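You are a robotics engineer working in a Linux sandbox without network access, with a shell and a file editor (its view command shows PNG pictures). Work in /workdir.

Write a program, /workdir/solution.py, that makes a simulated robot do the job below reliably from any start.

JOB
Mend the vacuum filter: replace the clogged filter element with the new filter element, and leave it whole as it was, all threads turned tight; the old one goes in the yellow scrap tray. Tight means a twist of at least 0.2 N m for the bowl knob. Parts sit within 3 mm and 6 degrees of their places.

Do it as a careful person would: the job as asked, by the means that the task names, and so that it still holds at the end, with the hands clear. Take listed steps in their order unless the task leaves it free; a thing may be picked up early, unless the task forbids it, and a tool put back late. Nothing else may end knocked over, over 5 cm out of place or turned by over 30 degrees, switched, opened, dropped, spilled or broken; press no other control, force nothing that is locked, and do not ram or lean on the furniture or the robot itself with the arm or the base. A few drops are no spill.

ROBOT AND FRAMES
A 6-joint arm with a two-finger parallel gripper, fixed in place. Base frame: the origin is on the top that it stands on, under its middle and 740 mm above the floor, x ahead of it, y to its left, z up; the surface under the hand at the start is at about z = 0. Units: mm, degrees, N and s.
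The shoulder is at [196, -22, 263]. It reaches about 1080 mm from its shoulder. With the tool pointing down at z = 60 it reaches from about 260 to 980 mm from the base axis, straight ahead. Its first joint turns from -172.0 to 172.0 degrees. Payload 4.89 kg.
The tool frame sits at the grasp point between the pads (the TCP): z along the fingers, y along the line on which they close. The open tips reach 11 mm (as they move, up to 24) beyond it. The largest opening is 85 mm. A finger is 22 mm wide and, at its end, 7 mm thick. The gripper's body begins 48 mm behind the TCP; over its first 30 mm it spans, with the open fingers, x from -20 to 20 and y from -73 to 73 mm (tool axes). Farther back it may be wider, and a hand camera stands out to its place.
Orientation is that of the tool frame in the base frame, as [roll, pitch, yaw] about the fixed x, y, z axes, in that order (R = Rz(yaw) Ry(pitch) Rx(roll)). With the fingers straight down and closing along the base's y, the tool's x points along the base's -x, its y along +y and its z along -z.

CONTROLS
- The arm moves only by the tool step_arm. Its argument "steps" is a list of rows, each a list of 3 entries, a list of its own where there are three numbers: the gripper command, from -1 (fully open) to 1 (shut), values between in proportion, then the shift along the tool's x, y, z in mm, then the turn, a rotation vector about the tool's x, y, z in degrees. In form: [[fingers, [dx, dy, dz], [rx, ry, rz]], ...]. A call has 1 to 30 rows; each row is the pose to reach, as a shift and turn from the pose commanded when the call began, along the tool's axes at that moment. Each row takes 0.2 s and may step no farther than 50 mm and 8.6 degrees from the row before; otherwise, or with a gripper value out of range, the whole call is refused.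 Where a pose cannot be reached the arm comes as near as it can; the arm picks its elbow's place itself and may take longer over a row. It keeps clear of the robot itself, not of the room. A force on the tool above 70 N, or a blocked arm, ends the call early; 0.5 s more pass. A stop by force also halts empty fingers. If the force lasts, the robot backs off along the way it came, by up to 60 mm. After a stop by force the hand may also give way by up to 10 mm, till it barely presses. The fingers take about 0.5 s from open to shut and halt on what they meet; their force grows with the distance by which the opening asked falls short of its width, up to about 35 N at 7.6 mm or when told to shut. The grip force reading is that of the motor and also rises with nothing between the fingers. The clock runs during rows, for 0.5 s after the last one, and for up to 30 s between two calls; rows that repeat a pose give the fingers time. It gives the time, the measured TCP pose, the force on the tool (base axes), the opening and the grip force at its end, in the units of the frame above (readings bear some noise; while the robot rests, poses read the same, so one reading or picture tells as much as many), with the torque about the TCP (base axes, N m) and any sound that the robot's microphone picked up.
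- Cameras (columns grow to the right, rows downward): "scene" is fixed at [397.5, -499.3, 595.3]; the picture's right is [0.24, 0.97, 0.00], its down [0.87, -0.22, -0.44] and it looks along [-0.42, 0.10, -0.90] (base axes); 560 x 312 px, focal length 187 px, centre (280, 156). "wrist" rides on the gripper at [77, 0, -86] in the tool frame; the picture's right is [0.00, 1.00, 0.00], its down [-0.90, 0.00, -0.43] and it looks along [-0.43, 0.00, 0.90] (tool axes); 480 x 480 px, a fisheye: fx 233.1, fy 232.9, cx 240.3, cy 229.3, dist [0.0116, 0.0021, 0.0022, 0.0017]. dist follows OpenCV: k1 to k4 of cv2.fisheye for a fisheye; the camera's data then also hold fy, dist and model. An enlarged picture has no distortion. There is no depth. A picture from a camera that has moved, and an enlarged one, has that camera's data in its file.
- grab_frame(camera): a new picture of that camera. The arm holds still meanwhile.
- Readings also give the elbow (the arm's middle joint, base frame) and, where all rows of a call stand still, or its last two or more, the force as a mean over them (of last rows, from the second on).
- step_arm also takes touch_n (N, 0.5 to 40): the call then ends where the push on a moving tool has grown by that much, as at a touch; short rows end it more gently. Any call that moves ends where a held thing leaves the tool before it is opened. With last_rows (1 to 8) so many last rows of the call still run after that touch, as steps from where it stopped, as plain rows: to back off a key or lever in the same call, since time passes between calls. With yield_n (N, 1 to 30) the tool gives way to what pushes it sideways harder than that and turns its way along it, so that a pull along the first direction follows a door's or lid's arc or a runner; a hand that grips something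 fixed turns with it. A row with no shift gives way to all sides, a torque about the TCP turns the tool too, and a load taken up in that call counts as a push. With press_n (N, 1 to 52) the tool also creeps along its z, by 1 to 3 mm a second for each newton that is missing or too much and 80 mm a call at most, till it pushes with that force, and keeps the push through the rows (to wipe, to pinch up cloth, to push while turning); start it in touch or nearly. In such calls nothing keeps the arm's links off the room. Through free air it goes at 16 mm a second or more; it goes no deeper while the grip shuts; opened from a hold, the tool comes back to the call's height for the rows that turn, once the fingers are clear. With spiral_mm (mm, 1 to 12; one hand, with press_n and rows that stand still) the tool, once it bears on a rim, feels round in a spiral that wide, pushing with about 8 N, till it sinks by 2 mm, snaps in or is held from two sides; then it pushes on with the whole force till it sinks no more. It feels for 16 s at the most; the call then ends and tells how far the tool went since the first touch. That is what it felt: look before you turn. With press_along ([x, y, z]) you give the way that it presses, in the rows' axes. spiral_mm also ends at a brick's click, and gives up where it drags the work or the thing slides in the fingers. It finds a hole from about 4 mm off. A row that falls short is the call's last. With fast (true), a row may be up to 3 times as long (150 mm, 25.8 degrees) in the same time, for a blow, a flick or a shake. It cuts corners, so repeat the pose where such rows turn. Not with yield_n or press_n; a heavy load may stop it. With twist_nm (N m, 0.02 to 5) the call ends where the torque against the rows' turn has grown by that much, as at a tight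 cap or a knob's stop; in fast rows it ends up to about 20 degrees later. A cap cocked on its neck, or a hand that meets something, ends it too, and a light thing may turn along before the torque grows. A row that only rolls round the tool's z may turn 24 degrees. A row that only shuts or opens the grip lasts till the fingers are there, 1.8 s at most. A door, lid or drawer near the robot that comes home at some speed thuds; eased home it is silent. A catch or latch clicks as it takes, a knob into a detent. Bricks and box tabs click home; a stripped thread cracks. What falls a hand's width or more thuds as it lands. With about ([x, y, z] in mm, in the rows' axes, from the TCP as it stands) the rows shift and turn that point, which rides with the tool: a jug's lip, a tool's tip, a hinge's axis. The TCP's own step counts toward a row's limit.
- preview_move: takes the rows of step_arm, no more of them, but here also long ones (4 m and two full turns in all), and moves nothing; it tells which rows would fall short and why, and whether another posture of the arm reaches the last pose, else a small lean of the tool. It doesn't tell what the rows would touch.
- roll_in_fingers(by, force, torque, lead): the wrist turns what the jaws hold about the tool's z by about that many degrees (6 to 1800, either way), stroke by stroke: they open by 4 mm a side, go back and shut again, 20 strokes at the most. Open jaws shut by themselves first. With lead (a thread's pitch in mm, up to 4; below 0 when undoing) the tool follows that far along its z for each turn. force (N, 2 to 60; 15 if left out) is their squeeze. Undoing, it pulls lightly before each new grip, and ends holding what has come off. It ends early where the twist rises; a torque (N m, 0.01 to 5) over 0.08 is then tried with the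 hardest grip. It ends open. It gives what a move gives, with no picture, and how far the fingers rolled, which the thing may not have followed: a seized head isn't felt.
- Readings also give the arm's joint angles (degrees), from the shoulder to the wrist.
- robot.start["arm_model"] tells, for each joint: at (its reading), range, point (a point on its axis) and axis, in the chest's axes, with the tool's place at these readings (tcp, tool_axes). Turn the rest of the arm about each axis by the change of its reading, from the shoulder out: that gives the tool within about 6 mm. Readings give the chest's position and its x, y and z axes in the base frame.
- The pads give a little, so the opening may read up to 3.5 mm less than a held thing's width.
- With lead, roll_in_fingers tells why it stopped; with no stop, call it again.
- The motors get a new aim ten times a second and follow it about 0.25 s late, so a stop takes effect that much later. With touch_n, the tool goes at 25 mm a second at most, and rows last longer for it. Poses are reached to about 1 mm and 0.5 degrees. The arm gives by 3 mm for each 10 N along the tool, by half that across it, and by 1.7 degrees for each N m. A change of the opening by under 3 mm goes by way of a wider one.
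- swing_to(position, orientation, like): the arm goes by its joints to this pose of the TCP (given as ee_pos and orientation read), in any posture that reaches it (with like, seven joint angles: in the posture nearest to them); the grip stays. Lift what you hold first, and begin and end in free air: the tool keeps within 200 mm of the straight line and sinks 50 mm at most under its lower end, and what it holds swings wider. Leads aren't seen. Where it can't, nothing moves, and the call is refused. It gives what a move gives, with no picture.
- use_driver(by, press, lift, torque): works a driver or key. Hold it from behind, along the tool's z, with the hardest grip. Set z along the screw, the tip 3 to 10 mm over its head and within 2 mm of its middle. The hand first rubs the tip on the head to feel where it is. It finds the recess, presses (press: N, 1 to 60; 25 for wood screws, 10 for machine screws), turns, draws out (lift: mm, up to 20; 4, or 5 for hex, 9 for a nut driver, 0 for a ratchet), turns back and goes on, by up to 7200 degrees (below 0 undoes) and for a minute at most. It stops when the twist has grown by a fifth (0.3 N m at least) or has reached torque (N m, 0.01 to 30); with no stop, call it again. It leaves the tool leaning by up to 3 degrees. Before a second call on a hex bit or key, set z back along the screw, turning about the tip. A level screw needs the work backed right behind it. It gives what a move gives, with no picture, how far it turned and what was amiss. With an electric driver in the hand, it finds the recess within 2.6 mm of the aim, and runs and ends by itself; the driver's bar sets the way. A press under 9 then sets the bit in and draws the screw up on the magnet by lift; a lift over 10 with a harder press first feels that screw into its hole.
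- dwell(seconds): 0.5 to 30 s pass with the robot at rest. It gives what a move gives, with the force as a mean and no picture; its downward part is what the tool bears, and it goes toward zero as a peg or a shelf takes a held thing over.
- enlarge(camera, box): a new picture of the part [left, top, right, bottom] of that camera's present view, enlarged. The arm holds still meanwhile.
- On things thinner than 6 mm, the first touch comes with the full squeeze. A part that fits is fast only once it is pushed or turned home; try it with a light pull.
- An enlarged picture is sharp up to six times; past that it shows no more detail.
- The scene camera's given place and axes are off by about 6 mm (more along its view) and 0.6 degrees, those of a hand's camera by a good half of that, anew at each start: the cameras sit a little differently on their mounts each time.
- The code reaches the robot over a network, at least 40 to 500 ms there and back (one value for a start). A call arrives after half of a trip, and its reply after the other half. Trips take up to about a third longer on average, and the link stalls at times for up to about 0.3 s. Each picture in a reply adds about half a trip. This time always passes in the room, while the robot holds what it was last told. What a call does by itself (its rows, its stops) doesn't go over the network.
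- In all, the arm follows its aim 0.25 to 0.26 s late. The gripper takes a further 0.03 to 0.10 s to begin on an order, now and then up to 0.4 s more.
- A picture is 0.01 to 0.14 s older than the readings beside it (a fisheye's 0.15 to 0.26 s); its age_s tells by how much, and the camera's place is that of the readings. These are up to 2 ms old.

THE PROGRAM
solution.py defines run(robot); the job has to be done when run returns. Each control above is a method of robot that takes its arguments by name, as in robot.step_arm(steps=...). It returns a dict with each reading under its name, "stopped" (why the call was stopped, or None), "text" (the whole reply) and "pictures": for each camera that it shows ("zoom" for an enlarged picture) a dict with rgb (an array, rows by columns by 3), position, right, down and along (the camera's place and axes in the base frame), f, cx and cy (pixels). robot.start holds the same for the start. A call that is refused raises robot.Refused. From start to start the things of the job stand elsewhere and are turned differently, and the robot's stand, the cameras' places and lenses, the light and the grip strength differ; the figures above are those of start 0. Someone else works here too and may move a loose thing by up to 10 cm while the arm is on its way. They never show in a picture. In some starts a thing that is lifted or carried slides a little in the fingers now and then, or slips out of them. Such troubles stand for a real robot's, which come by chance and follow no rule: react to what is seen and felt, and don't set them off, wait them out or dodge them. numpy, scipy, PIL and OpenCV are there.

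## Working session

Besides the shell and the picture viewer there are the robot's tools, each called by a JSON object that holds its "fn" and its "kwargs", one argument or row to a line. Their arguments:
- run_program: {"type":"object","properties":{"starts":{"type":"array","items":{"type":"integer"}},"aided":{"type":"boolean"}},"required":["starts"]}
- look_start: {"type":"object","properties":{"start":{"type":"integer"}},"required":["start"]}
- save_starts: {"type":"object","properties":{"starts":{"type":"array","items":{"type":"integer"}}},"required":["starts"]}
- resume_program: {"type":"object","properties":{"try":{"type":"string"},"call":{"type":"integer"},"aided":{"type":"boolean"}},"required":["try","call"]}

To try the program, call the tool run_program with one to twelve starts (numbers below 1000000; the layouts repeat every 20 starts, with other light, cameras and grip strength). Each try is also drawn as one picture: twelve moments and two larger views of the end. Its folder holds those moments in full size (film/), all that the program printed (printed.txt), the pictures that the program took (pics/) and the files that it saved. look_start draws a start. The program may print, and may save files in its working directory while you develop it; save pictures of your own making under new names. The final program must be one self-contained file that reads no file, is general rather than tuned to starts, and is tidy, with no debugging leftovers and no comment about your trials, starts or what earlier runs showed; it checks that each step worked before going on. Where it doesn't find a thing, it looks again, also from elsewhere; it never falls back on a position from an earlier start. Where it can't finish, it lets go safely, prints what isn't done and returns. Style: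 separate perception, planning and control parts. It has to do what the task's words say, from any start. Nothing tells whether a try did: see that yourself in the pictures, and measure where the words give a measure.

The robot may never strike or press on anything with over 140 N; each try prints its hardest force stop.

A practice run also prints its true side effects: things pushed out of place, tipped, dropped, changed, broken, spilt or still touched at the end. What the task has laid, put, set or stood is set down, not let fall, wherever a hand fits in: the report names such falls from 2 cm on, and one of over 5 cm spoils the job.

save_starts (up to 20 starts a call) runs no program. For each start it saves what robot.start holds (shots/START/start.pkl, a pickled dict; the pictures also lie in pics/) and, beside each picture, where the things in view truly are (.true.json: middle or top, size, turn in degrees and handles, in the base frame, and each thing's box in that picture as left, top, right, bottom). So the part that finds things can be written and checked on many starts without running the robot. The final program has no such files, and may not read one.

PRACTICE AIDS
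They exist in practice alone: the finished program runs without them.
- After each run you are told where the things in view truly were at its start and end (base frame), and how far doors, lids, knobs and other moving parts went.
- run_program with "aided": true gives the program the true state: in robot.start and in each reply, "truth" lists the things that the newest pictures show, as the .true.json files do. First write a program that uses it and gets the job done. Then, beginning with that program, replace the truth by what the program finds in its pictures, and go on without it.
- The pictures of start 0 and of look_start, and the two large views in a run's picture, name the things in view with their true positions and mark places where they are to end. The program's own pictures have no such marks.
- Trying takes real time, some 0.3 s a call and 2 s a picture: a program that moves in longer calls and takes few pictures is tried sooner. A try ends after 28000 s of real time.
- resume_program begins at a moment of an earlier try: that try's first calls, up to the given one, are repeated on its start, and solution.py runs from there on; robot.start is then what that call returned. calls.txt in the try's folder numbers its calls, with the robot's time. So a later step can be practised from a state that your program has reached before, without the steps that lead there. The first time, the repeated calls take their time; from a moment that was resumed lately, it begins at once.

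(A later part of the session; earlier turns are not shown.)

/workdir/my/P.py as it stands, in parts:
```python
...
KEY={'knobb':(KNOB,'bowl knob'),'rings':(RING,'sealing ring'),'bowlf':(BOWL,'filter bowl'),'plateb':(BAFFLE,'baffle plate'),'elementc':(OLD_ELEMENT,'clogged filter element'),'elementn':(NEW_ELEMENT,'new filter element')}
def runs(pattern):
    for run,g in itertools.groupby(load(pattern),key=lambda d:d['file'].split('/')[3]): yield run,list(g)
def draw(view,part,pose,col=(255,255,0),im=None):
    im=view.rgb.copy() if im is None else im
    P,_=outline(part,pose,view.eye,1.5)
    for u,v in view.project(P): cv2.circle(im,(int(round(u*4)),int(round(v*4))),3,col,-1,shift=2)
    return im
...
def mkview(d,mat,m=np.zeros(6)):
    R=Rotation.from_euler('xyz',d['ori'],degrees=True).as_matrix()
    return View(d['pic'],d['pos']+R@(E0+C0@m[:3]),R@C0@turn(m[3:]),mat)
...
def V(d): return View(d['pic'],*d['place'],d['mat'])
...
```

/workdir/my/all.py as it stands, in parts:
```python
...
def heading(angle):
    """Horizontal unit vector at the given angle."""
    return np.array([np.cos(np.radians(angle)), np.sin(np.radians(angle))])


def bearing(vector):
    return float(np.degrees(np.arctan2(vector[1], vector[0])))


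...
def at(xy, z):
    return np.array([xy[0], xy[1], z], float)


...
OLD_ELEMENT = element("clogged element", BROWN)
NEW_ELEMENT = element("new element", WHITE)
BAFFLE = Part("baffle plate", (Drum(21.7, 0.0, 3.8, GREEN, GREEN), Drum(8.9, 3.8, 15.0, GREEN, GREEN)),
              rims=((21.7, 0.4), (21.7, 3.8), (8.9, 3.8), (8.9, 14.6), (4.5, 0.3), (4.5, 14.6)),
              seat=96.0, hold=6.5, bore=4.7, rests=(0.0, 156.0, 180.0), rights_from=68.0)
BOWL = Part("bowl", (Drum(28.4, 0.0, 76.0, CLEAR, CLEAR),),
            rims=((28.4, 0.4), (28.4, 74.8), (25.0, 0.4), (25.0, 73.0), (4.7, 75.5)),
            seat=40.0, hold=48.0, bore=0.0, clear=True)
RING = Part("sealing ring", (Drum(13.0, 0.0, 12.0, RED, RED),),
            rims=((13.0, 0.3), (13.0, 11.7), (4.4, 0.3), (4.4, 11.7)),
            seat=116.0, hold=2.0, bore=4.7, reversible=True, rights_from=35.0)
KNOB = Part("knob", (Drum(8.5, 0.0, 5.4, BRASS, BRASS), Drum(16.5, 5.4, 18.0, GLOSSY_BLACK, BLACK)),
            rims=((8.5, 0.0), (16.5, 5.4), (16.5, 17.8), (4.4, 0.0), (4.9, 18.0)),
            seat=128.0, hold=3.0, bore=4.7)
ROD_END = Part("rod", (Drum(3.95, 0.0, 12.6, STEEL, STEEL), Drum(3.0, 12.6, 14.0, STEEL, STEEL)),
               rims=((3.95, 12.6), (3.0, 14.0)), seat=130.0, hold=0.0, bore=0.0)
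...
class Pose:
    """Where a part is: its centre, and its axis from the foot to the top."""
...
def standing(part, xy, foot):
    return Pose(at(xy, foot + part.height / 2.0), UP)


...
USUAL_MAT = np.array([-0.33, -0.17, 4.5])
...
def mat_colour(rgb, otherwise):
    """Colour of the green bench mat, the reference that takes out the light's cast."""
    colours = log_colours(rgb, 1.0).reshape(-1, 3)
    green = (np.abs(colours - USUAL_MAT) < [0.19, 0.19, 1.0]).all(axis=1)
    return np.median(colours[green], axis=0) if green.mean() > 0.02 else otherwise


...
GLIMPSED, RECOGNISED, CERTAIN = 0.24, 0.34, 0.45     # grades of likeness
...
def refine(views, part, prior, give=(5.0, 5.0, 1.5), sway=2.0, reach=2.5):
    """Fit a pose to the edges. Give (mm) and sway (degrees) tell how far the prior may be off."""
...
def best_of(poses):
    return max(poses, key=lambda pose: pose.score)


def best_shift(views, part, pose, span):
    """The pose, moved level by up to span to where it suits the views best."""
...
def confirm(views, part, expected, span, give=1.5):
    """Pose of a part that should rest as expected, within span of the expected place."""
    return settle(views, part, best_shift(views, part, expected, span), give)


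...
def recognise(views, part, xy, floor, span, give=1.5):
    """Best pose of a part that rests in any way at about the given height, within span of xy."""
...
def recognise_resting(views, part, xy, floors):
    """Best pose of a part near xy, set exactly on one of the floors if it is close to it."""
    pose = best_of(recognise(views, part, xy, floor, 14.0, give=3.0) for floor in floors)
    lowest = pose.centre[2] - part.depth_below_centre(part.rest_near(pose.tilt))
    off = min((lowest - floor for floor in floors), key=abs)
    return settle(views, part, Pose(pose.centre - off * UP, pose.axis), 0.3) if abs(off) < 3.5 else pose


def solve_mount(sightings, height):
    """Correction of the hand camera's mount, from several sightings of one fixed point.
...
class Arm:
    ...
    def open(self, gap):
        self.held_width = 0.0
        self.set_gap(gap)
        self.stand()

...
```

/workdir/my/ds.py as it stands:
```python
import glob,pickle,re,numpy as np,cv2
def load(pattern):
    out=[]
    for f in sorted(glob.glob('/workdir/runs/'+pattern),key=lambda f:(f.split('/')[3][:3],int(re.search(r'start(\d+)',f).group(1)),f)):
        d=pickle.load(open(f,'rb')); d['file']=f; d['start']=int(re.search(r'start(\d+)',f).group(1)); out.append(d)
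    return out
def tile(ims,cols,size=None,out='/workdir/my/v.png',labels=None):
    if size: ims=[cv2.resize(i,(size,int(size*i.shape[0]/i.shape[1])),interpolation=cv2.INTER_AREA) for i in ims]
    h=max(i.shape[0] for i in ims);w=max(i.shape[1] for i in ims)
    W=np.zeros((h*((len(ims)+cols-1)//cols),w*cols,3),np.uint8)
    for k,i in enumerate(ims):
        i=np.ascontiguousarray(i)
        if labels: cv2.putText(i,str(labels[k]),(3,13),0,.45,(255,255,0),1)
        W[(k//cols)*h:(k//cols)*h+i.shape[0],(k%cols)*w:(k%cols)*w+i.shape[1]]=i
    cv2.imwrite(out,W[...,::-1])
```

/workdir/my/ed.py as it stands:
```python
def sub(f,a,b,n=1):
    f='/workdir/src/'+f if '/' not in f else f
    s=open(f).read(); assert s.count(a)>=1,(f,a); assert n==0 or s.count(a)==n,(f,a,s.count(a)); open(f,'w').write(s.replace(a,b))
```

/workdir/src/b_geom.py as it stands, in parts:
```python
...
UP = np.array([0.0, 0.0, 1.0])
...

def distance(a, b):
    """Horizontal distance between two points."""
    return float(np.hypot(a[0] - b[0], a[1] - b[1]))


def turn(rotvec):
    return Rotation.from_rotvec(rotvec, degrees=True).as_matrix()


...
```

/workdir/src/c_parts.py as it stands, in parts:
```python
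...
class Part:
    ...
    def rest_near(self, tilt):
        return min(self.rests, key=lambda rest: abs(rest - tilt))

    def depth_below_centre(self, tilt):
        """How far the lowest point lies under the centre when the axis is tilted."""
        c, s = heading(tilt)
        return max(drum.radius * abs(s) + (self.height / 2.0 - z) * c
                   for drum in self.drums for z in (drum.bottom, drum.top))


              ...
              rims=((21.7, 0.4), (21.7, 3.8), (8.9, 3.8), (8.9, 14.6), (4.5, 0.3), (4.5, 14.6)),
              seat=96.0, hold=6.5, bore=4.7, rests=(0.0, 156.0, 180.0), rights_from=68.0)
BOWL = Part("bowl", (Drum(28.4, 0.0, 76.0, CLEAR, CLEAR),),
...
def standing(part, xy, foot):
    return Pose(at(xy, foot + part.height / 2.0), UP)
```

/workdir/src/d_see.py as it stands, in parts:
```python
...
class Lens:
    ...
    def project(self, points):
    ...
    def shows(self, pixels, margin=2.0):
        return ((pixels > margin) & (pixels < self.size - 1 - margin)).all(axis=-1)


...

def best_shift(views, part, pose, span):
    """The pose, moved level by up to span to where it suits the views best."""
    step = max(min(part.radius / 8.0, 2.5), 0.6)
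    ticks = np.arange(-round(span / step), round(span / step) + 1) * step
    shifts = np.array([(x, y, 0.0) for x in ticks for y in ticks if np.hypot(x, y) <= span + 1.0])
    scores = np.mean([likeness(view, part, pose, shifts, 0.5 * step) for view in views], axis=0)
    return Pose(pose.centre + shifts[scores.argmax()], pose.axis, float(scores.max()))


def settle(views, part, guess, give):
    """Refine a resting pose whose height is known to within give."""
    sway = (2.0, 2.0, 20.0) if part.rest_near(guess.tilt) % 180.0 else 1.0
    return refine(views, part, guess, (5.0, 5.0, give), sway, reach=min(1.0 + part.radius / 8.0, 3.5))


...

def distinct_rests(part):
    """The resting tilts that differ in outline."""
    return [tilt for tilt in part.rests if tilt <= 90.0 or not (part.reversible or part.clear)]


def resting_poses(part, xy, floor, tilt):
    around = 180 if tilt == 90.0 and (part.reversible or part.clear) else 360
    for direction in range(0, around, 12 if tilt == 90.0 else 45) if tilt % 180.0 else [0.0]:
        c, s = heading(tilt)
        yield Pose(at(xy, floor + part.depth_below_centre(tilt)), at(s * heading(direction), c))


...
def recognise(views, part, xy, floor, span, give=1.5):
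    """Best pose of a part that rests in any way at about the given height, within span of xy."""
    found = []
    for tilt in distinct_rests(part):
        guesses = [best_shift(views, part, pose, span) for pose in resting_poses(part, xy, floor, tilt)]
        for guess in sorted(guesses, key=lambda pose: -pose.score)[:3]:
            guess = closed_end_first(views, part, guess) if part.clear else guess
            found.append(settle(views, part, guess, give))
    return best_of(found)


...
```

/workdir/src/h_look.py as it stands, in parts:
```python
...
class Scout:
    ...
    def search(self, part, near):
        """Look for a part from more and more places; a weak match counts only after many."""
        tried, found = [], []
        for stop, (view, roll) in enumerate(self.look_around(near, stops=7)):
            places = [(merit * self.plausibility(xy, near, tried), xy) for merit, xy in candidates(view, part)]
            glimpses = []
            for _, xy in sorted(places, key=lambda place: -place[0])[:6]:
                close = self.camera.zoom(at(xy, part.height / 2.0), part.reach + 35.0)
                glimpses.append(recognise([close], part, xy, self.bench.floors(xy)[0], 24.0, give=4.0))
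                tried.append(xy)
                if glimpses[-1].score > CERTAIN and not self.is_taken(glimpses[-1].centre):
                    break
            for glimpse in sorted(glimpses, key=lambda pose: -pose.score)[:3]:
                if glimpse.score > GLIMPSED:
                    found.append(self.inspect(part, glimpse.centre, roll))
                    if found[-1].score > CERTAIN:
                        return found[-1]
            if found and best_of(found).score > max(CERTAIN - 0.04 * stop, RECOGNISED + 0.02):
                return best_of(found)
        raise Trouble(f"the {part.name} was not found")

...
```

View /workdir/my/scenes_a.png

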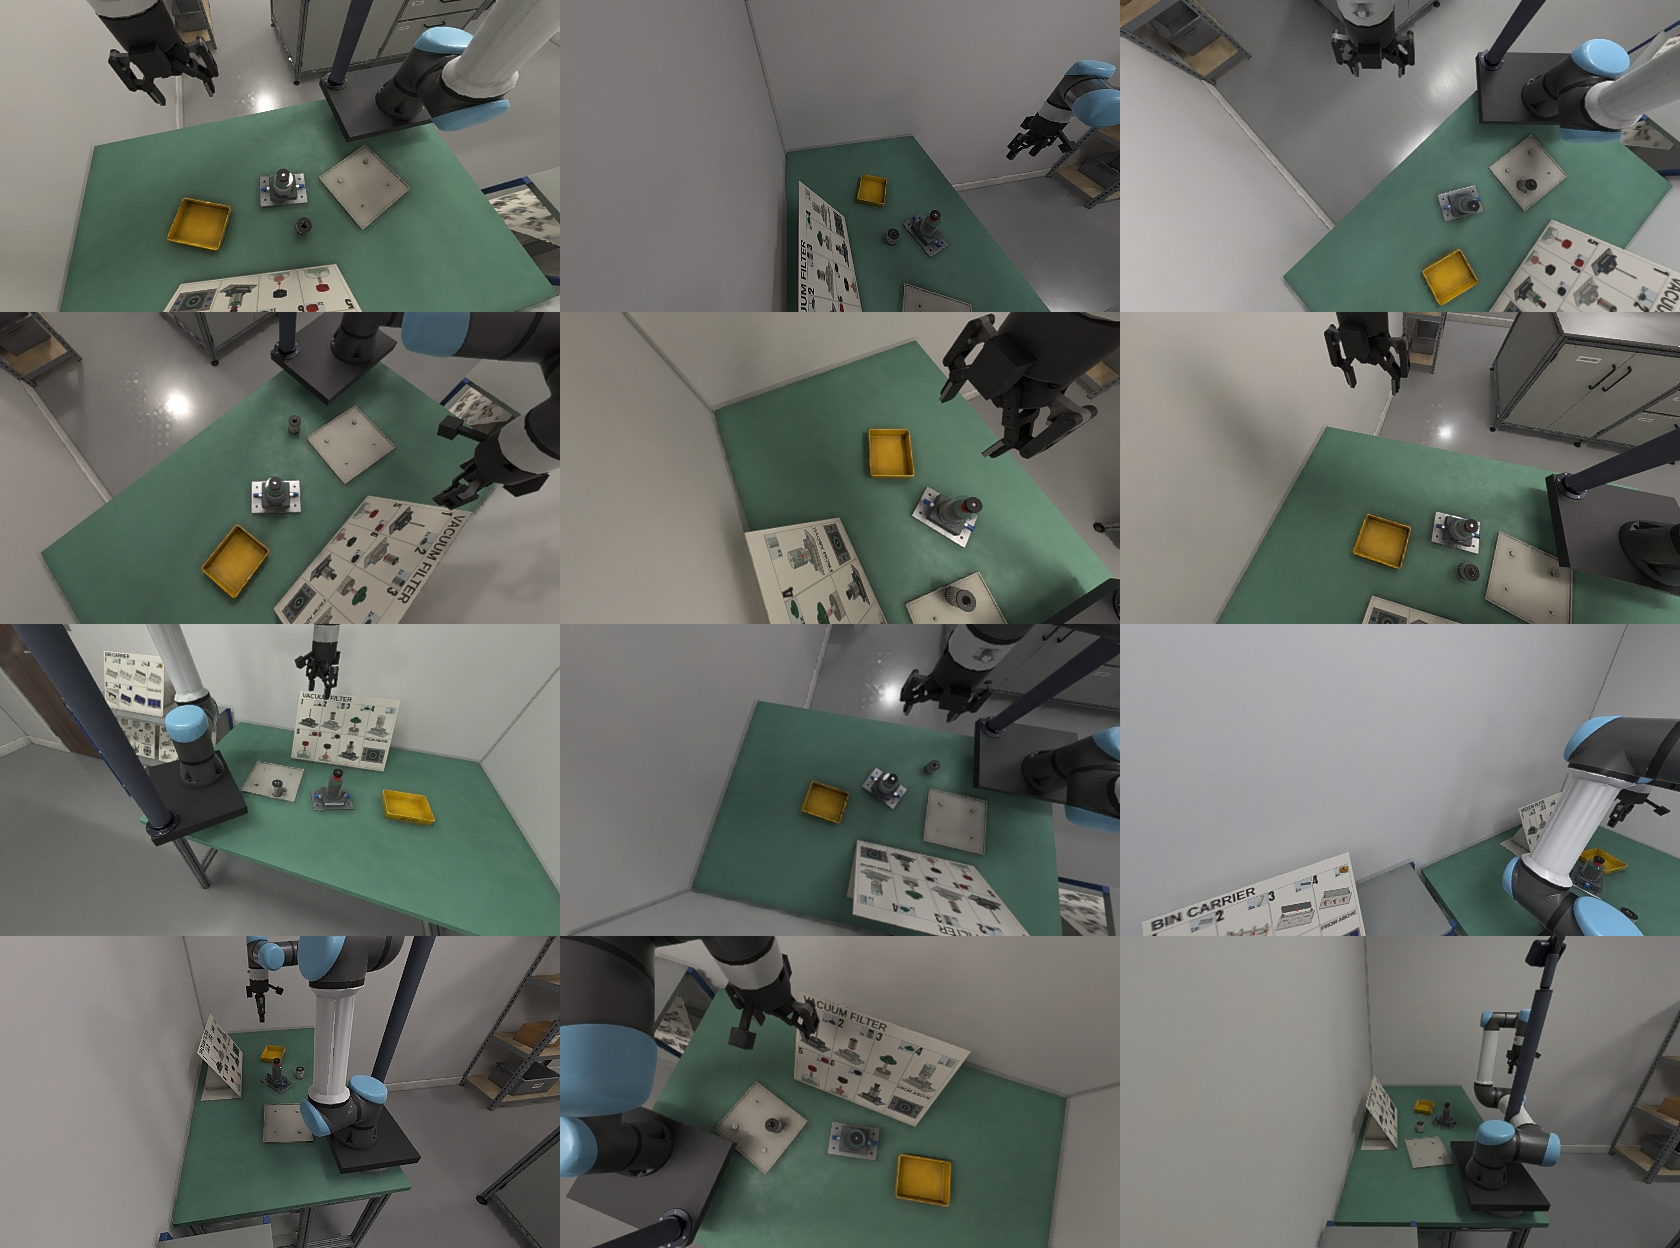

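```bash
cd /workdir; python3 - <<'E'
import json,glob
f=sorted(glob.glob('shots/12/pics/*.true.json')+glob.glob('shots/12/*.true.json'))
print(f)
for t in json.load(open(f[0])) if isinstance(json.load(open(f[0])),list) else json.load(open(f[0])).values(): print(t)
E
cat runs/020_start12/printed.txt | head -20
```

```text
['shots/12/pics/000_scene.true.json', 'shots/12/pics/000_wrist.true.json']
0.0
[{'name': 'filter head', 'centre': [111.0, -525.0, 72.0], 'size': [150.0, 100.0, 144.0], 'yaw': -85.0, 'tilt': 0, 'foot_top_z': [0.0, 144.0], 'box': [271, 167, 331, 217]}, {'name': 'new filter element', 'centre': [218.0, -439.0, 28.0], 'size': [40.0, 40.0, 56.0], 'yaw': -69.0, 'tilt': 0, 'foot_top_z': [0.0, 56.0], 'box': [334, 208, 354, 231]}, {'name': 'baffle plate', 'centre': [111.0, -525.0, 104.0], 'size': [44.0, 44.0, 15.0], 'yaw': -85.0, 'tilt': 0, 'foot_top_z': [96.0, 111.0], 'box': [295, 172, 311, 185]}, {'name': 'filter bowl', 'centre': [111.0, -525.0, 78.0], 'size': [57.0, 57.0, 76.0], 'yaw': -85.0, 'tilt': 0, 'foot_top_z': [40.0, 116.0], 'box': [291, 167, 314, 197]}, {'name': 'bowl knob', 'centre': [111.0, -525.0, 137.0], 'size': [34.0, 34.0, 18.0], 'yaw': -85.0, 'tilt': 0, 'foot_top_z': [128.0, 146.0], 'box': [297, 162, 311, 176]}, {'name': 'clogged filter element', 'centre': [111.0, -525.0, 68.0], 'size': [40.0, 40.0, 56.0], 'yaw': -85.0, 'tilt': 0, 'foot_top_z': [40.0, 96.0], 'box': [294, 182, 310, 195]}, {'name': 'yellow scrap tray', 'top': [147.0, -728.0, 4.0], 'size': [134.0, 104.0], 'yaw': -113.0}, {'name': 'filter parts tray', 'centre': [166.0, -253.0, 10.0], 'size': [220.0, 200.0, 20.0], 'yaw': -85.0, 'tilt': 0, 'foot_top_z': [0.0, 20.0], 'box': [344, 159, 450, 237]}, {'name': 'filter leaflet', 'centre': [428.0, -538.0, 133.0], 'size': [420.0, 193.0, 265.0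], 'yaw': -95.0, 'tilt': 0, 'foot_top_z': [0.0, 265.0], 'box': [228, 264, 495, 312]}]
The filter has its new element, the knob is tight, and the old element is in the scrap tray.
```

```bash
cd /workdir; sed -n '266,335p' runs/020_start19/log.txt | grep -v "preview\|   rec " | cut -c1-210 | sed 's/o\[[^]]*\] //'
```

```text
  #233 601.7 6  p[275.7, -376.6, 218.6] F[0.7, 0.2, -0.2] Tz0.01 gap85.5 j7 0.0 
  #235 603.9 4  p[303.0, -522.7, 220.0] F[0.5, -0.8, -0.1] Tz-0.02 gap85.5 j7 0.2 
<<<< inspect baffle plate -> P[ 287.1 -433.5    7.4] t179 s0.77 err[ 0.1  1.5 -0.6] true tilt 180
<<< search baffle plate -> P[ 287.1 -433.5    7.4] t179 s0.77 err[ 0.1  1.5 -0.6] true tilt 180
<<< choose_grasp baffle plate -> G(H[ 287.1 -436.5   27.4] y90 l0 held[ 3.  0. 20.] w43/65 rl24 shift m128) 
  #238 611.1 11  p[145.3, -569.4, 389.7] F[-0.3, 1.0, 0.4] Tz-0.01 gap85.5 j7 -0.2 
<<< take_overview -> None 
<<< choose_spot baffle plate -> L(H[ 211.  -410.1   30. ] y202 l24 t156 m47) 
>>> shift baffle plate G(H[ 287.1 -436.5   27.4] y90 l0 held[ 3.  0. 20.] w43/65 rl24 shift m128) L(H[ 211.  -410.1   30. ] y202 l24 t156 m47)
  #241 617.2 13  p[287.0, -437.0, 56.2] F[-0.6, 0.6, -0.6] Tz0.03 gap65.5 j7 11.7 
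<<<< recheck baffle plate -> P[ 287.2 -433.8    7.7] t179 s0.74 err[ 0.2  1.2 -0.3] true tilt 180
  #243 619.1 1  p[287.1, -436.9, 44.7] F[-0.1, 1.1, -0.2] Tz-0.04 gap65.5 j7 11.7 
  #244 620.7 4 {'touch_n': 5.0} p[286.9, -436.9, 27.9] F[0.3, 1.0, -0.8] Tz0.01 gap65.5 j7 11.7 
  #245 622.4 1  p[286.9, -436.9, 28.1] F[-0.06, 0.02, 0.17] Tz-0.03 gap43.2 j7 11.7 
<<<< close_on baffle plate -> None held [ 3.1  0.  20.4] gap 43.2
  #246 627.0 19  p[210.8, -410.6, 73.0] F[0.8, 0.0, 0.0] Tz0.01 gap43.2 j7 -124.4 
  #247 631.2 30 {'touch_n': 3.0} p[210.8, -410.3, 29.9] F[0.0, -0.3, 0.5] Tz0.01 gap43.2 j7 -124.8 stopped in row 16: TOUCH
  #248 632.4 1  p[210.8, -410.3, 29.8] F[0.1, 0.11, 0.4] Tz-0.03 gap66.2 j7 -124.8 
  #249 633.8 3  p[199.9, -414.8, 56.3] F[0.0, -0.6, -0.1] Tz-0.05 gap66.2 j7 -126.1 
<<<< set_down -> None 
  #250 638.9 21  p[212.9, -347.4, 220.1] F[0.2, -0.1, -0.2] Tz0.0 gap85.2 j7 0.4 
  #252 641.1 4  p[221.9, -498.3, 219.5] F[-0.2, -0.2, -0.9] Tz0.03 gap85.2 j7 0.2 
<<< inspect baffle plate -> P[ 222.7 -405.3   10.5] t161 s0.67 err[1.7 0.7 2.5] true tilt 180
<<< choose_grasp baffle plate -> G(H[ 230.  -405.1   28.8] y182 l-46 held[-8.  0. 18.] w43/65 rl46 shift m79) 
  #255 645.0 9  p[145.1, -570.0, 390.3] F[0.3, -0.3, -0.1] Tz0.0 gap85.2 j7 0.0 
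<<< take_overview -> None 
<<< choose_spot baffle plate -> L(H[ 307.1 -403.    29.7] y68 l46 t65 m36) 
>>> shift baffle plate G(H[ 230.  -405.1   28.8] y182 l-46 held[-8.  0. 18.] w43/65 rl46 shift m79) L(H[ 307.1 -403.    29.7] y68 l46 t65 m36)
  #260 652.5 20  p[262.9, -404.7, 61.5] F[0.4, -0.1, -0.6] Tz0.01 gap65.8 j7 -53.2 
<<<< recheck baffle plate -> P[ 222.3 -405.7   10.3] t167 s0.64 err[1.3 0.3 2.3] true tilt 180
  #262 654.5 1  p[253.9, -405.3, 53.2] F[-0.2, 0.8, 0.1] Tz0.0 gap65.8 j7 -54.4 
  #263 656.8 7 {'touch_n': 5.0} p[229.9, -405.3, 28.6] F[-0.6, 0.9, -0.1] Tz0.02 gap65.8 j7 -57.2 
  #264 658.5 1  p[230.1, -405.4, 28.6] F[0.02, 0.09, 0.3] Tz0.01 gap42.7 j7 -57.2 
<<<< close_on baffle plate -> None held [-7.6 -0.  18.4] gap 42.7
  #265 663.9 23  p[307.6, -402.7, 71.9] F[0.2, -0.4, -0.5] Tz-0.02 gap42.7 j7 44.5 
  #266 667.9 29 {'touch_n': 3.0} p[307.6, -403.1, 30.5] F[0.2, 0.6, 0.9] Tz0.02 gap42.7 j7 45.1 stopped in row 16: TOUCH
  #267 669.1 1  p[307.5, -403.0, 30.4] F[-0.21, 0.14, -0.12] Tz-0.03 gap65.4 j7 45.1 
  #268 670.8 4  p[319.7, -372.4, 62.8] F[0.7, -0.1, -1.0] Tz0.04 gap65.4 j7 49.7 
<<<< set_down -> None 
  #269 674.5 14  p[285.8, -361.5, 219.8] F[0.1, -0.5, -0.3] Tz0.0 gap85.1 j7 -0.1 
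  #271 676.8 4  p[303.1, -507.7, 219.3] F[-0.3, 0.1, -0.4] Tz0.0 gap85.1 j7 -0.2 
<<< inspect baffle plate -> P[ 291.8 -433.3   16.5] t156 s0.24 err[ 2.8 10.7  8.5] true tilt 180
  #273 681.3 8  p[281.6, -459.1, 390.2] F[-0.3, 0.5, -0.1] Tz-0.04 gap85.1 j7 0.1 
  #276 685.3 5  p[277.8, -384.4, 220.4] F[0.5, 1.1, 0.4] Tz0.0 gap85.1 j7 -0.2 
  #278 687.4 4  p[302.3, -532.4, 220.1] F[-1.3, -0.4, 1.1] Tz0.01 gap85.1 j7 -0.3 
<<<< inspect baffle plate -> P[ 289.3 -443.3    7.8] t179 s0.77 err[ 0.3  0.7 -0.2] true tilt 180
<<< search baffle plate -> P[ 289.3 -443.3    7.8] t179 s0.77 err[ 0.3  0.7 -0.2] true tilt 180
<<< choose_grasp baffle plate -> G(H[ 288.5 -440.4   27.8] y105 l0 held[-3.  0. 20.] w43/65 rl-24 shift m128) 
  #281 696.4 11  p[144.8, -569.4, 391.1] F[-0.9, 0.6, -0.2] Tz0.03 gap85.1 j7 0.0 
<<< take_overview -> None 
<<< choose_spot baffle plate -> L(H[ 228.  -413.4   30. ] y90 l-24 t156 m58) 
>>> shift baffle plate G(H[ 288.5 -440.4   27.8] y105 l0 held[-3.  0. 20.] w43/65 rl-24 shift m128) L(H[ 228.  -413.4   30. ] y90 l-24 t156 m58)
  #284 702.9 13  p[287.8, -439.8, 56.0] F[0.2, -0.2, 0.3] Tz-0.01 gap65.4 j7 -3.1 
<<<< recheck baffle plate -> P[ 289.3 -443.4    8.1] t179 s0.73 err[0.3 0.6 0.1] true tilt 180
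  #286 704.8 1  p[287.9, -440.1, 45.0] F[0.0, -0.8, 0.0] Tz-0.02 gap65.4 j7 -3.1 
```

```bash
cd /workdir; python3 - <<'E'
import glob,pickle,collections
C=collections.defaultdict(set)
for f in glob.glob('runs/*/*.pkl'):
    try: d=pickle.load(open(f,'rb'))
    except Exception: continue
    T=d.get('truth') or {}
    if not isinstance(T,dict): continue
    t=T.get('baffle plate')
    if t and t.get('tilt',0)>8: C[(t['tilt'],t['centre'][2],tuple(t['foot_top_z']))].add((f.split('/')[1],tuple(t['centre'][:2])))
for k in sorted(C): print(k,len(C[k]),sorted(C[k])[:3])
E
```

```text
(19, 14.0, (-3.0, 31.0)) 1 [('014_start9', (375.0, -239.0))]
(40, 146.0, (124.0, 168.0)) 1 [('020_start17', (155.0, -498.0))]
(156, 10.0, (-8.0, 29.0)) 1 [('014_start6', (256.0, -330.0))]
(178, 8.0, (-1.0, 16.0)) 1 [('020_start19', (228.0, -411.0))]
(179, 8.0, (0.0, 16.0)) 1 [('020_start19', (313.0, -421.0))]
(180, 8.0, (0.0, 15.0)) 18 [('014_start6', (294.0, -303.0)), ('014_start9', (406.0, -249.0)), ('020_start19', (221.0, -406.0))]
```

```bash
cd /workdir; cp -r src bak/src_020; cat > my/t.py <<'E'
from P import *
def hanging(xy):
    for tilt,direction in product((10.,19.),range(0,360,30)):
        c,s=heading(tilt); axis=at(s*heading(direction),c)
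        yield Pose(at(xy,86.)+21.*axis,axis)
for d in load('0[12][80]_*/*on_rod_bowl.pkl'):
    T=d['truth']; 
    if 'filter head' not in T: continue
    xy=np.array(T['filter head']['centre'][:2]); v=[V(d)]; t=T['filter bowl']; t0=time.time()
    rod=confirm(v,ROD_END,standing(ROD_END,xy,ROD_END.seat),8.,give=.2)
    if rod.score>RECOGNISED: xy=rod.centre[:2]
    up=best_of(confirm(v,BOWL,standing(BOWL,xy,f),1.5,2.5) for f in (BOWL.seat,BOWL.perch))
    G=sorted((best_shift(v,BOWL,p,3.) for p in hanging(xy)),key=lambda p:-p.score)[:3]
    h=best_of(refine(v,BOWL,g,(3.,3.,1.5),6.,3.5) for g in G)
    off=np.linalg.norm(np.array(t['centre'][:2])-xy)
    if d['file'].count('020_start5/') or up.score<.45 or h.score>.25: print(d['file'].split('/')[3],d['file'].split('/')[4][:4],f"rod{rod.score:.2f} up{up.score:.2f} hang{h.score:.2f} t{h.tilt:.0f} b{bearing(h.axis):.0f}",h.centre-t['centre'],'true',t['tilt'],t['centre'][2],f'{off:.0f} {time.time()-t0:.1f}s')
E
cd my; python3 t.py
```

```text
018_start1 d071 rod0.50 up0.39 hang0.24 t20 b179 [-7.57  1.82 25.11] true 0 78.0 1 1.0s
018_start1 d209 rod0.51 up0.42 hang0.28 t20 b179 [-9.21  1.93 26.8 ] true 0 78.0 1 0.8s
018_start3 d071 rod0.52 up0.38 hang0.30 t20 b92 [-2.39  9.01 27.95] true 0 78.0 1 0.9s
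018_start3 d183 rod0.52 up0.42 hang0.31 t20 b92 [-2.36  9.93 28.11] true 0 78.0 0 0.9s
018_start4 d071 rod0.50 up0.37 hang0.25 t19 b59 [ 3.82  8.1  28.54] true 0 78.0 0 1.0s
018_start4 d185 rod0.50 up0.40 hang0.27 t19 b60 [ 3.43  7.61 27.84] true 0 78.0 1 1.1s
018_start5 d071 rod0.51 up0.41 hang0.28 t20 b88 [ 1.68  9.02 26.56] true 0 78.0 1 1.0s
018_start5 d075 rod0.53 up0.37 hang0.31 t19 b88 [ 1.91  9.01 26.71] true 0 78.0 0 1.0s
018_start5 d079 rod0.52 up0.38 hang0.27 t19 b64 [ 2.85  5.62 27.12] true 0 78.0 1 0.8s
018_start5 d083 rod0.51 up0.40 hang0.25 t19 b63 [ 2.85  8.26 27.49] true 0 78.0 0 1.0s
018_start5 d087 rod0.51 up0.35 hang0.28 t20 b88 [ 1.8   9.1  27.17] true 0 78.0 1 0.9s
018_start5 d091 rod0.50 up0.36 hang0.26 t19 b89 [-0.86  6.58 26.92] true 0 78.0 0 0.8s
018_start8 d072 rod0.53 up0.36 hang0.25 t20 b90 [ 2.24  9.63 27.36] true 0 78.0 1 0.9s
018_start8 d203 rod0.53 up0.38 hang0.26 t19 b89 [-0.27 10.22 28.08] true 0 78.0 1 0.9s
018_start9 d072 rod0.54 up0.37 hang0.25 t20 b89 [-0.45  9.42 27.66] true 0 78.0 1 1.0s
018_start9 d186 rod0.52 up0.39 hang0.27 t19 b90 [ 1.    7.31 27.44] true 0 78.0 1 1.1s
018_start10 d095 rod0.48 up0.40 hang0.31 t20 b91 [-1.89  9.32 26.48] true 0 78.0 0 0.9s
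018_start10 d207 rod0.49 up0.35 hang0.27 t20 b91 [-3.07  9.31 26.31] true 0 78.0 1 1.0s
018_start12 d071 rod0.54 up0.36 hang0.25 t19 b88 [ 1.69  9.08 26.31] true 0 78.0 1 0.9s
018_start12 d075 rod0.54 up0.34 hang0.25 t19 b88 [ 1.62  8.86 25.99] true 0 78.0 1 1.0s
018_start12 d079 rod0.54 up0.35 hang0.24 t19 b62 [ 2.9   8.97 27.96] true 0 78.0 1 0.9s
018_start12 d083 rod0.53 up0.34 hang0.25 t19 b61 [ 3.18  9.07 28.38] true 0 78.0 1 1.4s
018_start12 d087 rod0.52 up0.33 hang0.22 t19 b88 [ 1.49  9.03 26.12] true 0 78.0 1 0.9s
018_start12 d091 rod0.55 up0.33 hang0.24 t19 b88 [ 1.8   9.12 25.94] true 0 78.0 1 0.9s
018_start13 d071 rod0.54 up0.39 hang0.26 t19 b120 [-5.09  8.66 28.63] true 0 78.0 1 0.9s
018_start13 d184 rod0.56 up0.43 hang0.27 t19 b120 [-3.54  8.54 27.04] true 0 78.0 0 0.9s
018_start15 d093 rod0.51 up0.38 hang0.29 t21 b89 [ 0.46  8.73 26.16] true 0 78.0 1 1.2s
018_start15 d108 rod0.50 up0.07 hang0.09 t19 b91 [-187.78  -33.12   67.69] true 0 38.0 190 1.0s
018_start15 d232 rod0.52 up0.36 hang0.28 t21 b89 [-0.38  8.37 26.66] true 0 78.0 1 0.9s
018_start16 d071 rod0.52 up0.38 hang0.27 t19 b-120 [-2.92 -9.27 28.11] true 0 78.0 1 0.9s
018_start16 d183 rod0.50 up0.43 hang0.31 t19 b-120 [-3.14 -9.71 28.4 ] true 0 78.0 1 0.8s
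020_start5 d071 rod0.51 up0.40 hang0.28 t20 b88 [ 1.88  9.47 26.73] true 0 78.0 1 0.9s
020_start5 d086 rod0.48 up0.24 hang0.36 t20 b177 [ 0.62  0.59 -2.33] true 19 106.0 8 1.0s
020_start5 d133 rod0.46 up0.25 hang0.37 t20 b177 [ 0.63  0.49 -2.18] true 19 106.0 8 0.8s
020_start5 d144 rod0.46 up0.25 hang0.41 t20 b175 [ 0.49  0.94 -1.33] true 19 106.0 7 1.2s
020_start5 d155 rod0.49 up0.26 hang0.42 t20 b176 [ 0.6   0.91 -0.87] true 19 106.0 8 1.0s
020_start5 d166 rod0.49 up0.25 hang0.41 t20 b177 [ 0.69  1.83 -0.73] true 19 106.0 7 0.9s
020_start6 d090 rod0.48 up0.33 hang0.23 t19 b120 [-6.15  9.14 28.78] true 0 78.0 0 0.8s
020_start6 d248 rod0.49 up0.09 hang0.13 t20 b118 [ 19.41 146.42  67.01] true 0 38.0 141 0.9s
020_start6 d270 rod0.48 up0.38 hang0.27 t19 b121 [-6.87  8.98 29.06] true 0 78.0 1 0.9s
020_start12 d115 rod0.55 up0.39 hang0.26 t20 b88 [ 1.94  8.91 26.18] true 0 78.0 0 1.0s
020_start12 d131 rod0.56 up0.08 hang0.09 t19 b59 [-199.92  -59.5    68.27] true 0 38.0 214 1.1s
020_start12 d264 rod0.54 up0.39 hang0.26 t20 b91 [ 0.02  8.79 27.41] true 0 78.0 0 0.9s
020_start14 d071 rod0.51 up0.36 hang0.27 t20 b91 [-2.08  8.3  26.26] true 0 78.0 1 0.9s
020_start14 d087 rod0.52 up0.10 hang0.11 t19 b91 [-139.21 -111.84   66.71] true 0 38.0 184 0.9s
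020_start14 d205 rod0.49 up0.32 hang0.27 t20 b91 [-2.45  8.66 26.81] true 0 78.0 0 0.9s
020_start17 d098 rod0.50 up0.33 hang0.26 t19 b89 [-1.15  8.69 27.64] true 0 78.0 1 1.0s
020_start17 d114 rod0.43 up0.25 hang0.36 t19 b-64 [-1.35 -0.06 -1.23] true 20 106.0 8 0.9s
020_start17 d233 rod0.51 up0.36 hang0.27 t20 b92 [ 0.59  9.37 27.99] true 0 78.0 0 0.9s
020_start19 d137 rod0.52 up0.30 hang0.22 t19 b90 [ 1.75  9.06 26.73] true 0 78.0 1 0.9s
020_start20 d071 rod0.52 up0.36 hang0.28 t19 b91 [-2.21  9.1  27.27] true 0 78.0 0 1.0s
020_start20 d229 rod0.52 up0.40 hang0.29 t19 b92 [-2.3   8.58 27.02] true 0 78.0 1 1.0s
020_start21 d079 rod0.47 up0.40 hang0.26 t19 b179 [-9.46  3.17 27.38] true 0 78.0 1 0.8s
020_start21 d095 rod0.43 up0.08 hang0.12 t19 b61 [-94.18 -44.57  77.95] true 90 28.0 113 0.8s
020_start21 d266 rod0.46 up0.38 hang0.25 t19 b180 [-8.97  2.66 26.89] true 0 78.0 0 0.8s
020_start22 d071 rod0.48 up0.42 hang0.29 t20 b120 [-5.83  8.51 27.97] true 0 78.0 0 0.7s
020_start22 d205 rod0.47 up0.11 hang0.13 t19 b121 [76.57 41.53 76.04] true 90 29.0 89 0.8s
020_start23 d071 rod0.54 up0.43 hang0.27 t20 b93 [-2.44  9.14 26.88] true 0 78.0 0 0.9s
020_start23 d184 rod0.53 up0.41 hang0.27 t20 b92 [-2.02  9.62 26.35] true 0 78.0 1 0.8s
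020_start27 d079 rod0.53 up0.43 hang0.32 t20 b91 [-1.18  7.58 26.19] true 0 78.0 1 0.8s
020_start27 d209 rod0.53 up0.42 hang0.29 t19 b92 [-3.15  7.16 27.07] true 0 78.0 1 0.8s
020_start30 d091 rod0.50 up0.33 hang0.26 t18 b92 [-1.03  6.77 28.72] true 0 78.0 1 0.9s
020_start30 d267 rod0.48 up0.39 hang0.30 t19 b91 [-2.37  7.97 26.62] true 0 78.0 1 0.8s
```

```bash
cd /workdir/my; cat > e1.py <<'E'
from ed import sub
# ---- parts
sub('c_parts.py','rests=(0.0, 156.0, 180.0), rights_from=68.0)','rests=(0.0, 180.0), rights_from=64.0)')
sub('c_parts.py','''    return Pose(at(xy, foot + part.height / 2.0), UP)
''','''    return Pose(at(xy, foot + part.height / 2.0), UP)


def hanging_bowls(xy):
    """Poses of a bowl that hangs askew over a rod at xy, with the rod's tip inside it."""
    for tilt, direction in product((10.0, 19.0), range(0, 360, 30)):
        axis = tilted(tilt, direction)
        yield Pose(at(xy, 86.0) + 21.0 * axis, axis)
''')
sub('b_geom.py','''def distance(a, b):''','''def tilted(tilt, direction):
    """Unit vector that is tilted from the vertical towards a direction."""
    c, s = heading(tilt)
    return at(s * heading(direction), c)


def distance(a, b):''')
# ---- see
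sub('d_see.py','''    around = 180 if tilt == 90.0 and (part.reversible or part.clear) else 360
    for direction in range(0, around, 12 if tilt == 90.0 else 45) if tilt % 180.0 else [0.0]:
        c, s = heading(tilt)
        yield Pose(at(xy, floor + part.depth_below_centre(tilt)), at(s * heading(direction), c))
''','''    around = 180 if part.reversible or part.clear else 360
    for direction in range(0, around, 12) if tilt == 90.0 else [0.0]:
        yield Pose(at(xy, floor + part.depth_below_centre(tilt)), tilted(tilt, direction))
''')
sub('d_see.py','''    sway = (2.0, 2.0, 20.0) if part.rest_near(guess.tilt) % 180.0 else 1.0
''','''    sway = (2.0, 2.0, 20.0) if part.rest_near(guess.tilt) == 90.0 else 1.0
''')
sub('d_see.py','''def distinct_rests(part):''','''def hanging_bowl(views, xy):
    guesses = sorted((best_shift(views, BOWL, pose, 3.0) for pose in hanging_bowls(xy)), key=lambda pose: -pose.score)
    return best_of(refine(views, BOWL, guess, (3.0, 3.0, 1.5), 6.0, 3.5) for guess in guesses[:3])


def propped(views, part, level):
    """Best pose near a level one for a part that is propped up on something."""
    guesses = [Pose(level.centre, turn(tilt * at(heading(direction), 0.0)) @ level.axis)
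               for tilt, direction in product((12.0, 24.0), range(0, 360, 45))]
    guesses = sorted((best_shift(views, part, pose, 5.0) for pose in guesses), key=lambda pose: -pose.score)
    return best_of(refine(views, part, guess, (5.0, 5.0, 5.0), 8.0) for guess in guesses[:3])


def distinct_rests(part):''')
E
python3 e1.py; cat > t.py <<'E'
from P import *
import collections
seen=set()
for run,g in runs('01[45]_*/*.pkl'):
    for a in g:
        for k,(part,name) in KEY.items():
            t=a['truth'].get(name)
            if t and min(abs(t['tilt']-x) for x in (0,90,180))>6 and name in a['now']: 
                key=(run,name,t['tilt'],tuple(t['centre']))
                print(a['file'].split('/')[3:],name,t['tilt'],t['centre'],a['cam']) if key not in seen or k in a['tag'] else 0; seen.add(key)
E
python3 t.py | head -40; sed -n 1,40p tossdata.py
```

```text
['014_start1', 'd180_far_bowlf.pkl'] filter bowl 100 [480.0, 10.0, 34.0] wrist
['014_start1', 'd181_farz_bowlf.pkl'] filter bowl 100 [480.0, 10.0, 34.0] zoom
['014_start1', 'd183_mid_bowlf.pkl'] filter bowl 100 [480.0, 10.0, 34.0] zoom
['014_start1', 'd185_mid_bowlf.pkl'] filter bowl 100 [480.0, 10.0, 34.0] zoom
['014_start1', 'd193_h0_plateb.pkl'] filter bowl 100 [479.0, 10.0, 34.0] zoom
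['014_start1', 'd217_far_elementc.pkl'] filter bowl 100 [478.0, 10.0, 34.0] wrist
['014_start1', 'd261_far_elementc.pkl'] filter bowl 100 [478.0, 11.0, 34.0] wrist
['014_start6', 'd269_far_plateb.pkl'] baffle plate 156 [256.0, -330.0, 10.0] wrist
['014_start6', 'd270_farz_plateb.pkl'] baffle plate 156 [256.0, -330.0, 10.0] zoom
['014_start6', 'd272_mid_plateb.pkl'] baffle plate 156 [256.0, -330.0, 10.0] zoom
['014_start6', 'd274_mid_plateb.pkl'] baffle plate 156 [256.0, -330.0, 10.0] zoom
['014_start6', 'd277_near_plateb.pkl'] baffle plate 156 [256.0, -330.0, 10.0] zoom
['014_start9', 'd248_far_plateb.pkl'] baffle plate 19 [375.0, -239.0, 14.0] wrist
['014_start9', 'd249_farz_plateb.pkl'] baffle plate 19 [375.0, -239.0, 14.0] zoom
['014_start9', 'd251_mid_plateb.pkl'] baffle plate 19 [375.0, -239.0, 14.0] zoom
['014_start9', 'd253_mid_plateb.pkl'] baffle plate 19 [375.0, -239.0, 14.0] zoom
['014_start9', 'd256_near_plateb.pkl'] baffle plate 19 [375.0, -239.0, 14.0] zoom

@dataclass(frozen=True)
class Part:
    name: str
    height: float
    width: float
    neck: float
    hold: float
    seat: float

KNOB = Part("bowl knob", 18, 34, 34, 3, 128)
RING = Part("sealing ring", 12, 26, 26, 2, 116)
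BOWL = Part("filter bowl", 76, 57, 57, 48, 40)
BAFFLE = Part("baffle plate", 15, 44, 18, 6.5, 96)
OLD = Part("clogged filter element", 56, 40, 40, 41, 40)
NEW = Part("new filter element", 56, 40, 40, 41, 40)

def _proj(pic,P):
    P=np.atleast_2d(np.array(P,float))-pic['position']
    x,y,z=P@pic['right'],P@pic['down'],P@pic['along']
    r=np.hypot(x,y)+1e-9; t=np.arctan2(r,z); k=pic['dist']
    td=t*(1+k[0]*t**2+k[1]*t**4+k[2]*t**6+k[3]*t**8)
    return np.stack([pic['cx']+pic['f']*td*x/r,pic['cy']+pic['fy']*td*y/r],1)[0]

def boxdist(t,xy,shift=0):
    c=np.array(t['centre'][:2]); u=heading(t['yaw']); v=heading(t['yaw']+90); d=np.array(xy)-c
    return np.hypot(max(abs(d@u)-t['size'][0]/2,0),max(abs(d@v)-t['size'][1]/2,0))

class Job:
    def __init__(s,robot):
        s.r=Spy(robot); s.a=Arm(s.r); s.w0=robot.start['pictures']['wrist']; s.R0=s.a.axes; s.p0=s.a.position
        s.place={}; s.off=None; s.held=None
    def zoom(s,P,rad,tag):
        a=s.a; w0=s.w0; w=dict(w0); Q=a.axes@s.R0.T
        w['position']=a.position+Q@(w0['position']-s.p0)
        for k in('right','down','along'): w[k]=Q@w0[k]
        u,v=_proj(w,P); h=max(40,233*np.arctan(rad/np.linalg.norm(np.array(P)-w['position'])))
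        s.r.tag=tag; s.r.enlarge(camera='wrist',box=[int(u-h),int(v-h),int(u+h),int(v+h)])
    def wide(s,tag):
        s.r.tag=tag; s.r.grab_frame(camera='wrist')
```

```bash
cd /workdir/my; cat > t.py <<'E'
from P import *
ims=[]
for run,key,nums in (('014_start1','bowlf',(181,183,185)),('014_start6','plateb',(270,272,274)),('014_start9','plateb',(249,251,253))):
    g=load(run+'/*.pkl'); part,name=KEY[key]; mat=mat_colour(g[0]['pic']['rgb'],USUAL_MAT)
    S=[]
    for d in g:
        if d['tag'].startswith('cal'):
            v=mkview(d,mat); k=confirm([v],KNOB,standing(KNOB,d['truth']['bowl knob']['centre'],128),16.,give=5.); k=refine([v],KNOB,Pose(k.centre,UP),(3,3,5),.2,reach=1.5); S.append((v,k.centre))
    m,_,_=solve_mount(S,137.)
    D=[next(d for d in g if f'd{n:03d}_' in d['file']) for n in nums]; vs=[mkview(d,mat,m) for d in D]; t=D[-1]['truth'][name]
    xy=np.array(t['centre'][:2])+3
    f=recognise(vs[:1],part,xy,0.,24.,give=4.)
    p=recognise_resting(vs[1:],part,xy,[0.,6.]); t0=time.time(); q=propped(vs[1:],part,p)
    print(run,t['tilt'],f'glimpse {f.score:.2f} level t{p.tilt:.0f} s{p.score:.2f}',p.centre-t['centre'],f'propped t{q.tilt:.0f} s{q.score:.2f}',q.centre-t['centre'],time.time()-t0)
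    ims+=[draw(v,part,q) for v in vs[1:]]
tile(ims,6,260)
E
python3 t.py
```

```text
014_start1 100 glimpse 0.47 level t90 s0.43 [-0.26 -2.39  0.41] propped t81 s0.60 [-1.27  2.63  2.29] 0.491915225982666
014_start6 156 glimpse 0.69 level t180 s0.68 [ 0.89  1.16 -2.51] propped t158 s0.73 [-0.1  -0.22 -0.94] 0.31758570671081543
014_start9 19 glimpse 0.35 level t180 s0.53 [ -1.74  -0.37 -10.56] propped t166 s0.59 [ -3.95  -0.06 -12.74] 0.44960474967956543
```

View /workdir/my/v.png

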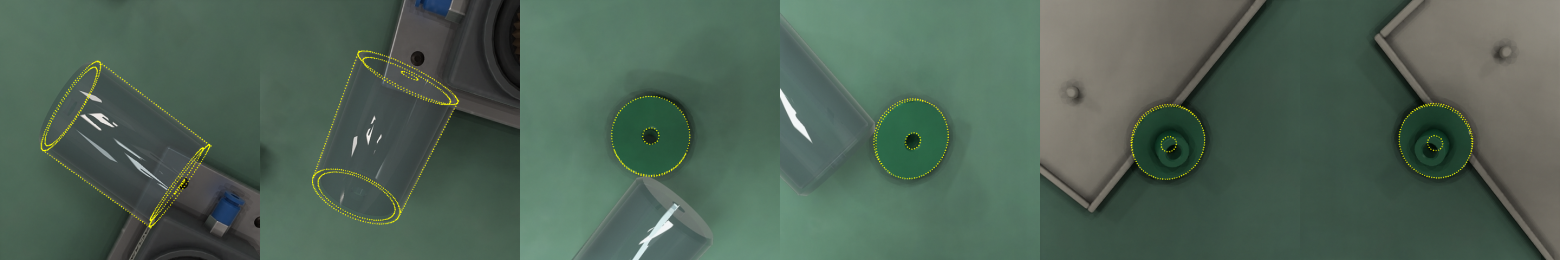

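```bash
cd /workdir/my; cat > e2.py <<'E'
from ed import sub
sub('d_see.py','''    guesses = [Pose(level.centre, turn(tilt * at(heading(direction), 0.0)) @ level.axis)
               for tilt, direction in product((12.0, 24.0), range(0, 360, 45))]
    guesses = sorted((best_shift(views, part, pose, 5.0) for pose in guesses), key=lambda pose: -pose.score)
    return best_of(refine(views, part, guess, (5.0, 5.0, 5.0), 8.0) for guess in guesses[:3])
''','''    axes = [level.axis] if part.reversible else [level.axis, -level.axis]
    guesses = [best_shift(views, part, Pose(level.centre + lift * UP, tilted_axes @ axis), 5.0)
               for tilted_axes in (turn(tilt * at(heading(direction), 0.0))
                                   for tilt, direction in product((12.0, 24.0), range(0, 360, 60)))
               for axis, lift in product(axes, (0.0, 5.0, 10.0))]
    return best_of(refine(views, part, guess, (5.0, 5.0, 5.0), 8.0) for guess in ranked(guesses)[:5])
''')
sub('d_see.py','''def best_shift(''','''def ranked(poses):
    return sorted(poses, key=lambda pose: -pose.score)


def best_shift(''')
sub('d_see.py','''    guesses = sorted((best_shift(views, BOWL, pose, 3.0) for pose in hanging_bowls(xy)), key=lambda pose: -pose.score)
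''','''    guesses = ranked(best_shift(views, BOWL, pose, 3.0) for pose in hanging_bowls(xy))
''')
sub('d_see.py','sorted(guesses, key=lambda pose: -pose.score)[:3]','ranked(guesses)[:3]')
sub('h_look.py','sorted(glimpses, key=lambda pose: -pose.score)[:3]','ranked(glimpses)[:3]')
E
python3 e2.py; python3 t.py
cat > t2.py <<'E'
from P import *
# level scores and false propped gains on ordinary inspections
NM={'knob':KNOB,'sealing':RING,'bowl':BOWL,'baffle':BAFFLE,'clogged':OLD_ELEMENT,'new':NEW_ELEMENT}
TN={p:n for p,n in KEY.values()}
import collections; R=collections.defaultdict(list)
for run,g in runs('020_start[12]*/*inspect*.pkl'):
    for a,b in zip(g[::2],g[1::2]):
        part=NM[a['tag'].split('_')[1]]; t=b['truth'].get(TN[part])
        if a['tag']!=b['tag'] or not t or TN[part] not in b['now']: continue
        vs=[V(a),V(b)]; xy=np.array(t['centre'][:2])
        if not vs[0].shows(vs[0].project(t['centre']),60) or len(R[part.name,t['tilt']//45])>5: continue
        p=recognise_resting(vs,part,xy,[0.,6.]); q=propped(vs,part,p)
        R[part.name,t['tilt']//45].append(f'{p.score:.2f}{q.score-p.score:+.2f}'+('F' if q.axis@p.axis<0 else ''))
for k in sorted(R): print(k,*R[k])
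E
python3 t2.py
```

```text
014_start1 100 glimpse 0.47 level t90 s0.43 [-0.26 -2.39  0.41] propped t100 s0.67 [-0.85  0.87  0.14] 0.7552058696746826
014_start6 156 glimpse 0.69 level t180 s0.68 [ 0.89  1.16 -2.51] propped t158 s0.74 [-0.13 -0.18 -0.93] 1.040830373764038
014_start9 19 glimpse 0.35 level t180 s0.53 [ -1.74  -0.37 -10.56] propped t18 s0.66 [-0.6  -0.46 -1.58] 0.9748406410217285
('baffle plate', 0) 0.72-0.01 0.71+0.00 0.71+0.01 0.71+0.02 0.72+0.00 0.67+0.01
('baffle plate', 4) 0.77+0.00 0.79+0.00 0.77+0.01 0.77-0.00 0.77+0.01 0.75+0.01
('bowl', 0) 0.59-0.13 0.57-0.13F 0.65-0.12 0.63-0.13 0.58-0.13F 0.58-0.14
('bowl', 2) 0.65-0.00 0.73+0.00F 0.63+0.01
('clogged element', 0) 0.69-0.15 0.75-0.10 0.71-0.15 0.71-0.09 0.73-0.19 0.76-0.22
('clogged element', 2) 0.68+0.01 0.63-0.00
('knob', 0) 0.70-0.01 0.68+0.00 0.69+0.02 0.65+0.04 0.70+0.00 0.70-0.00
('knob', 2) 0.55+0.01 0.50+0.03 0.47+0.02
('knob', 4) 0.64-0.00 0.71+0.01 0.71-0.00
('new element', 0) 0.68-0.19 0.69-0.21 0.67-0.16 0.61-0.03 0.62-0.03 0.67-0.19
('new element', 2) 0.74+0.00
('sealing ring', 0) 0.90-0.00 0.91+0.00 0.90+0.00 0.90+0.00 0.89+0.01 0.90+0.01
('sealing ring', 2) 0.81+0.00 0.79+0.01
```

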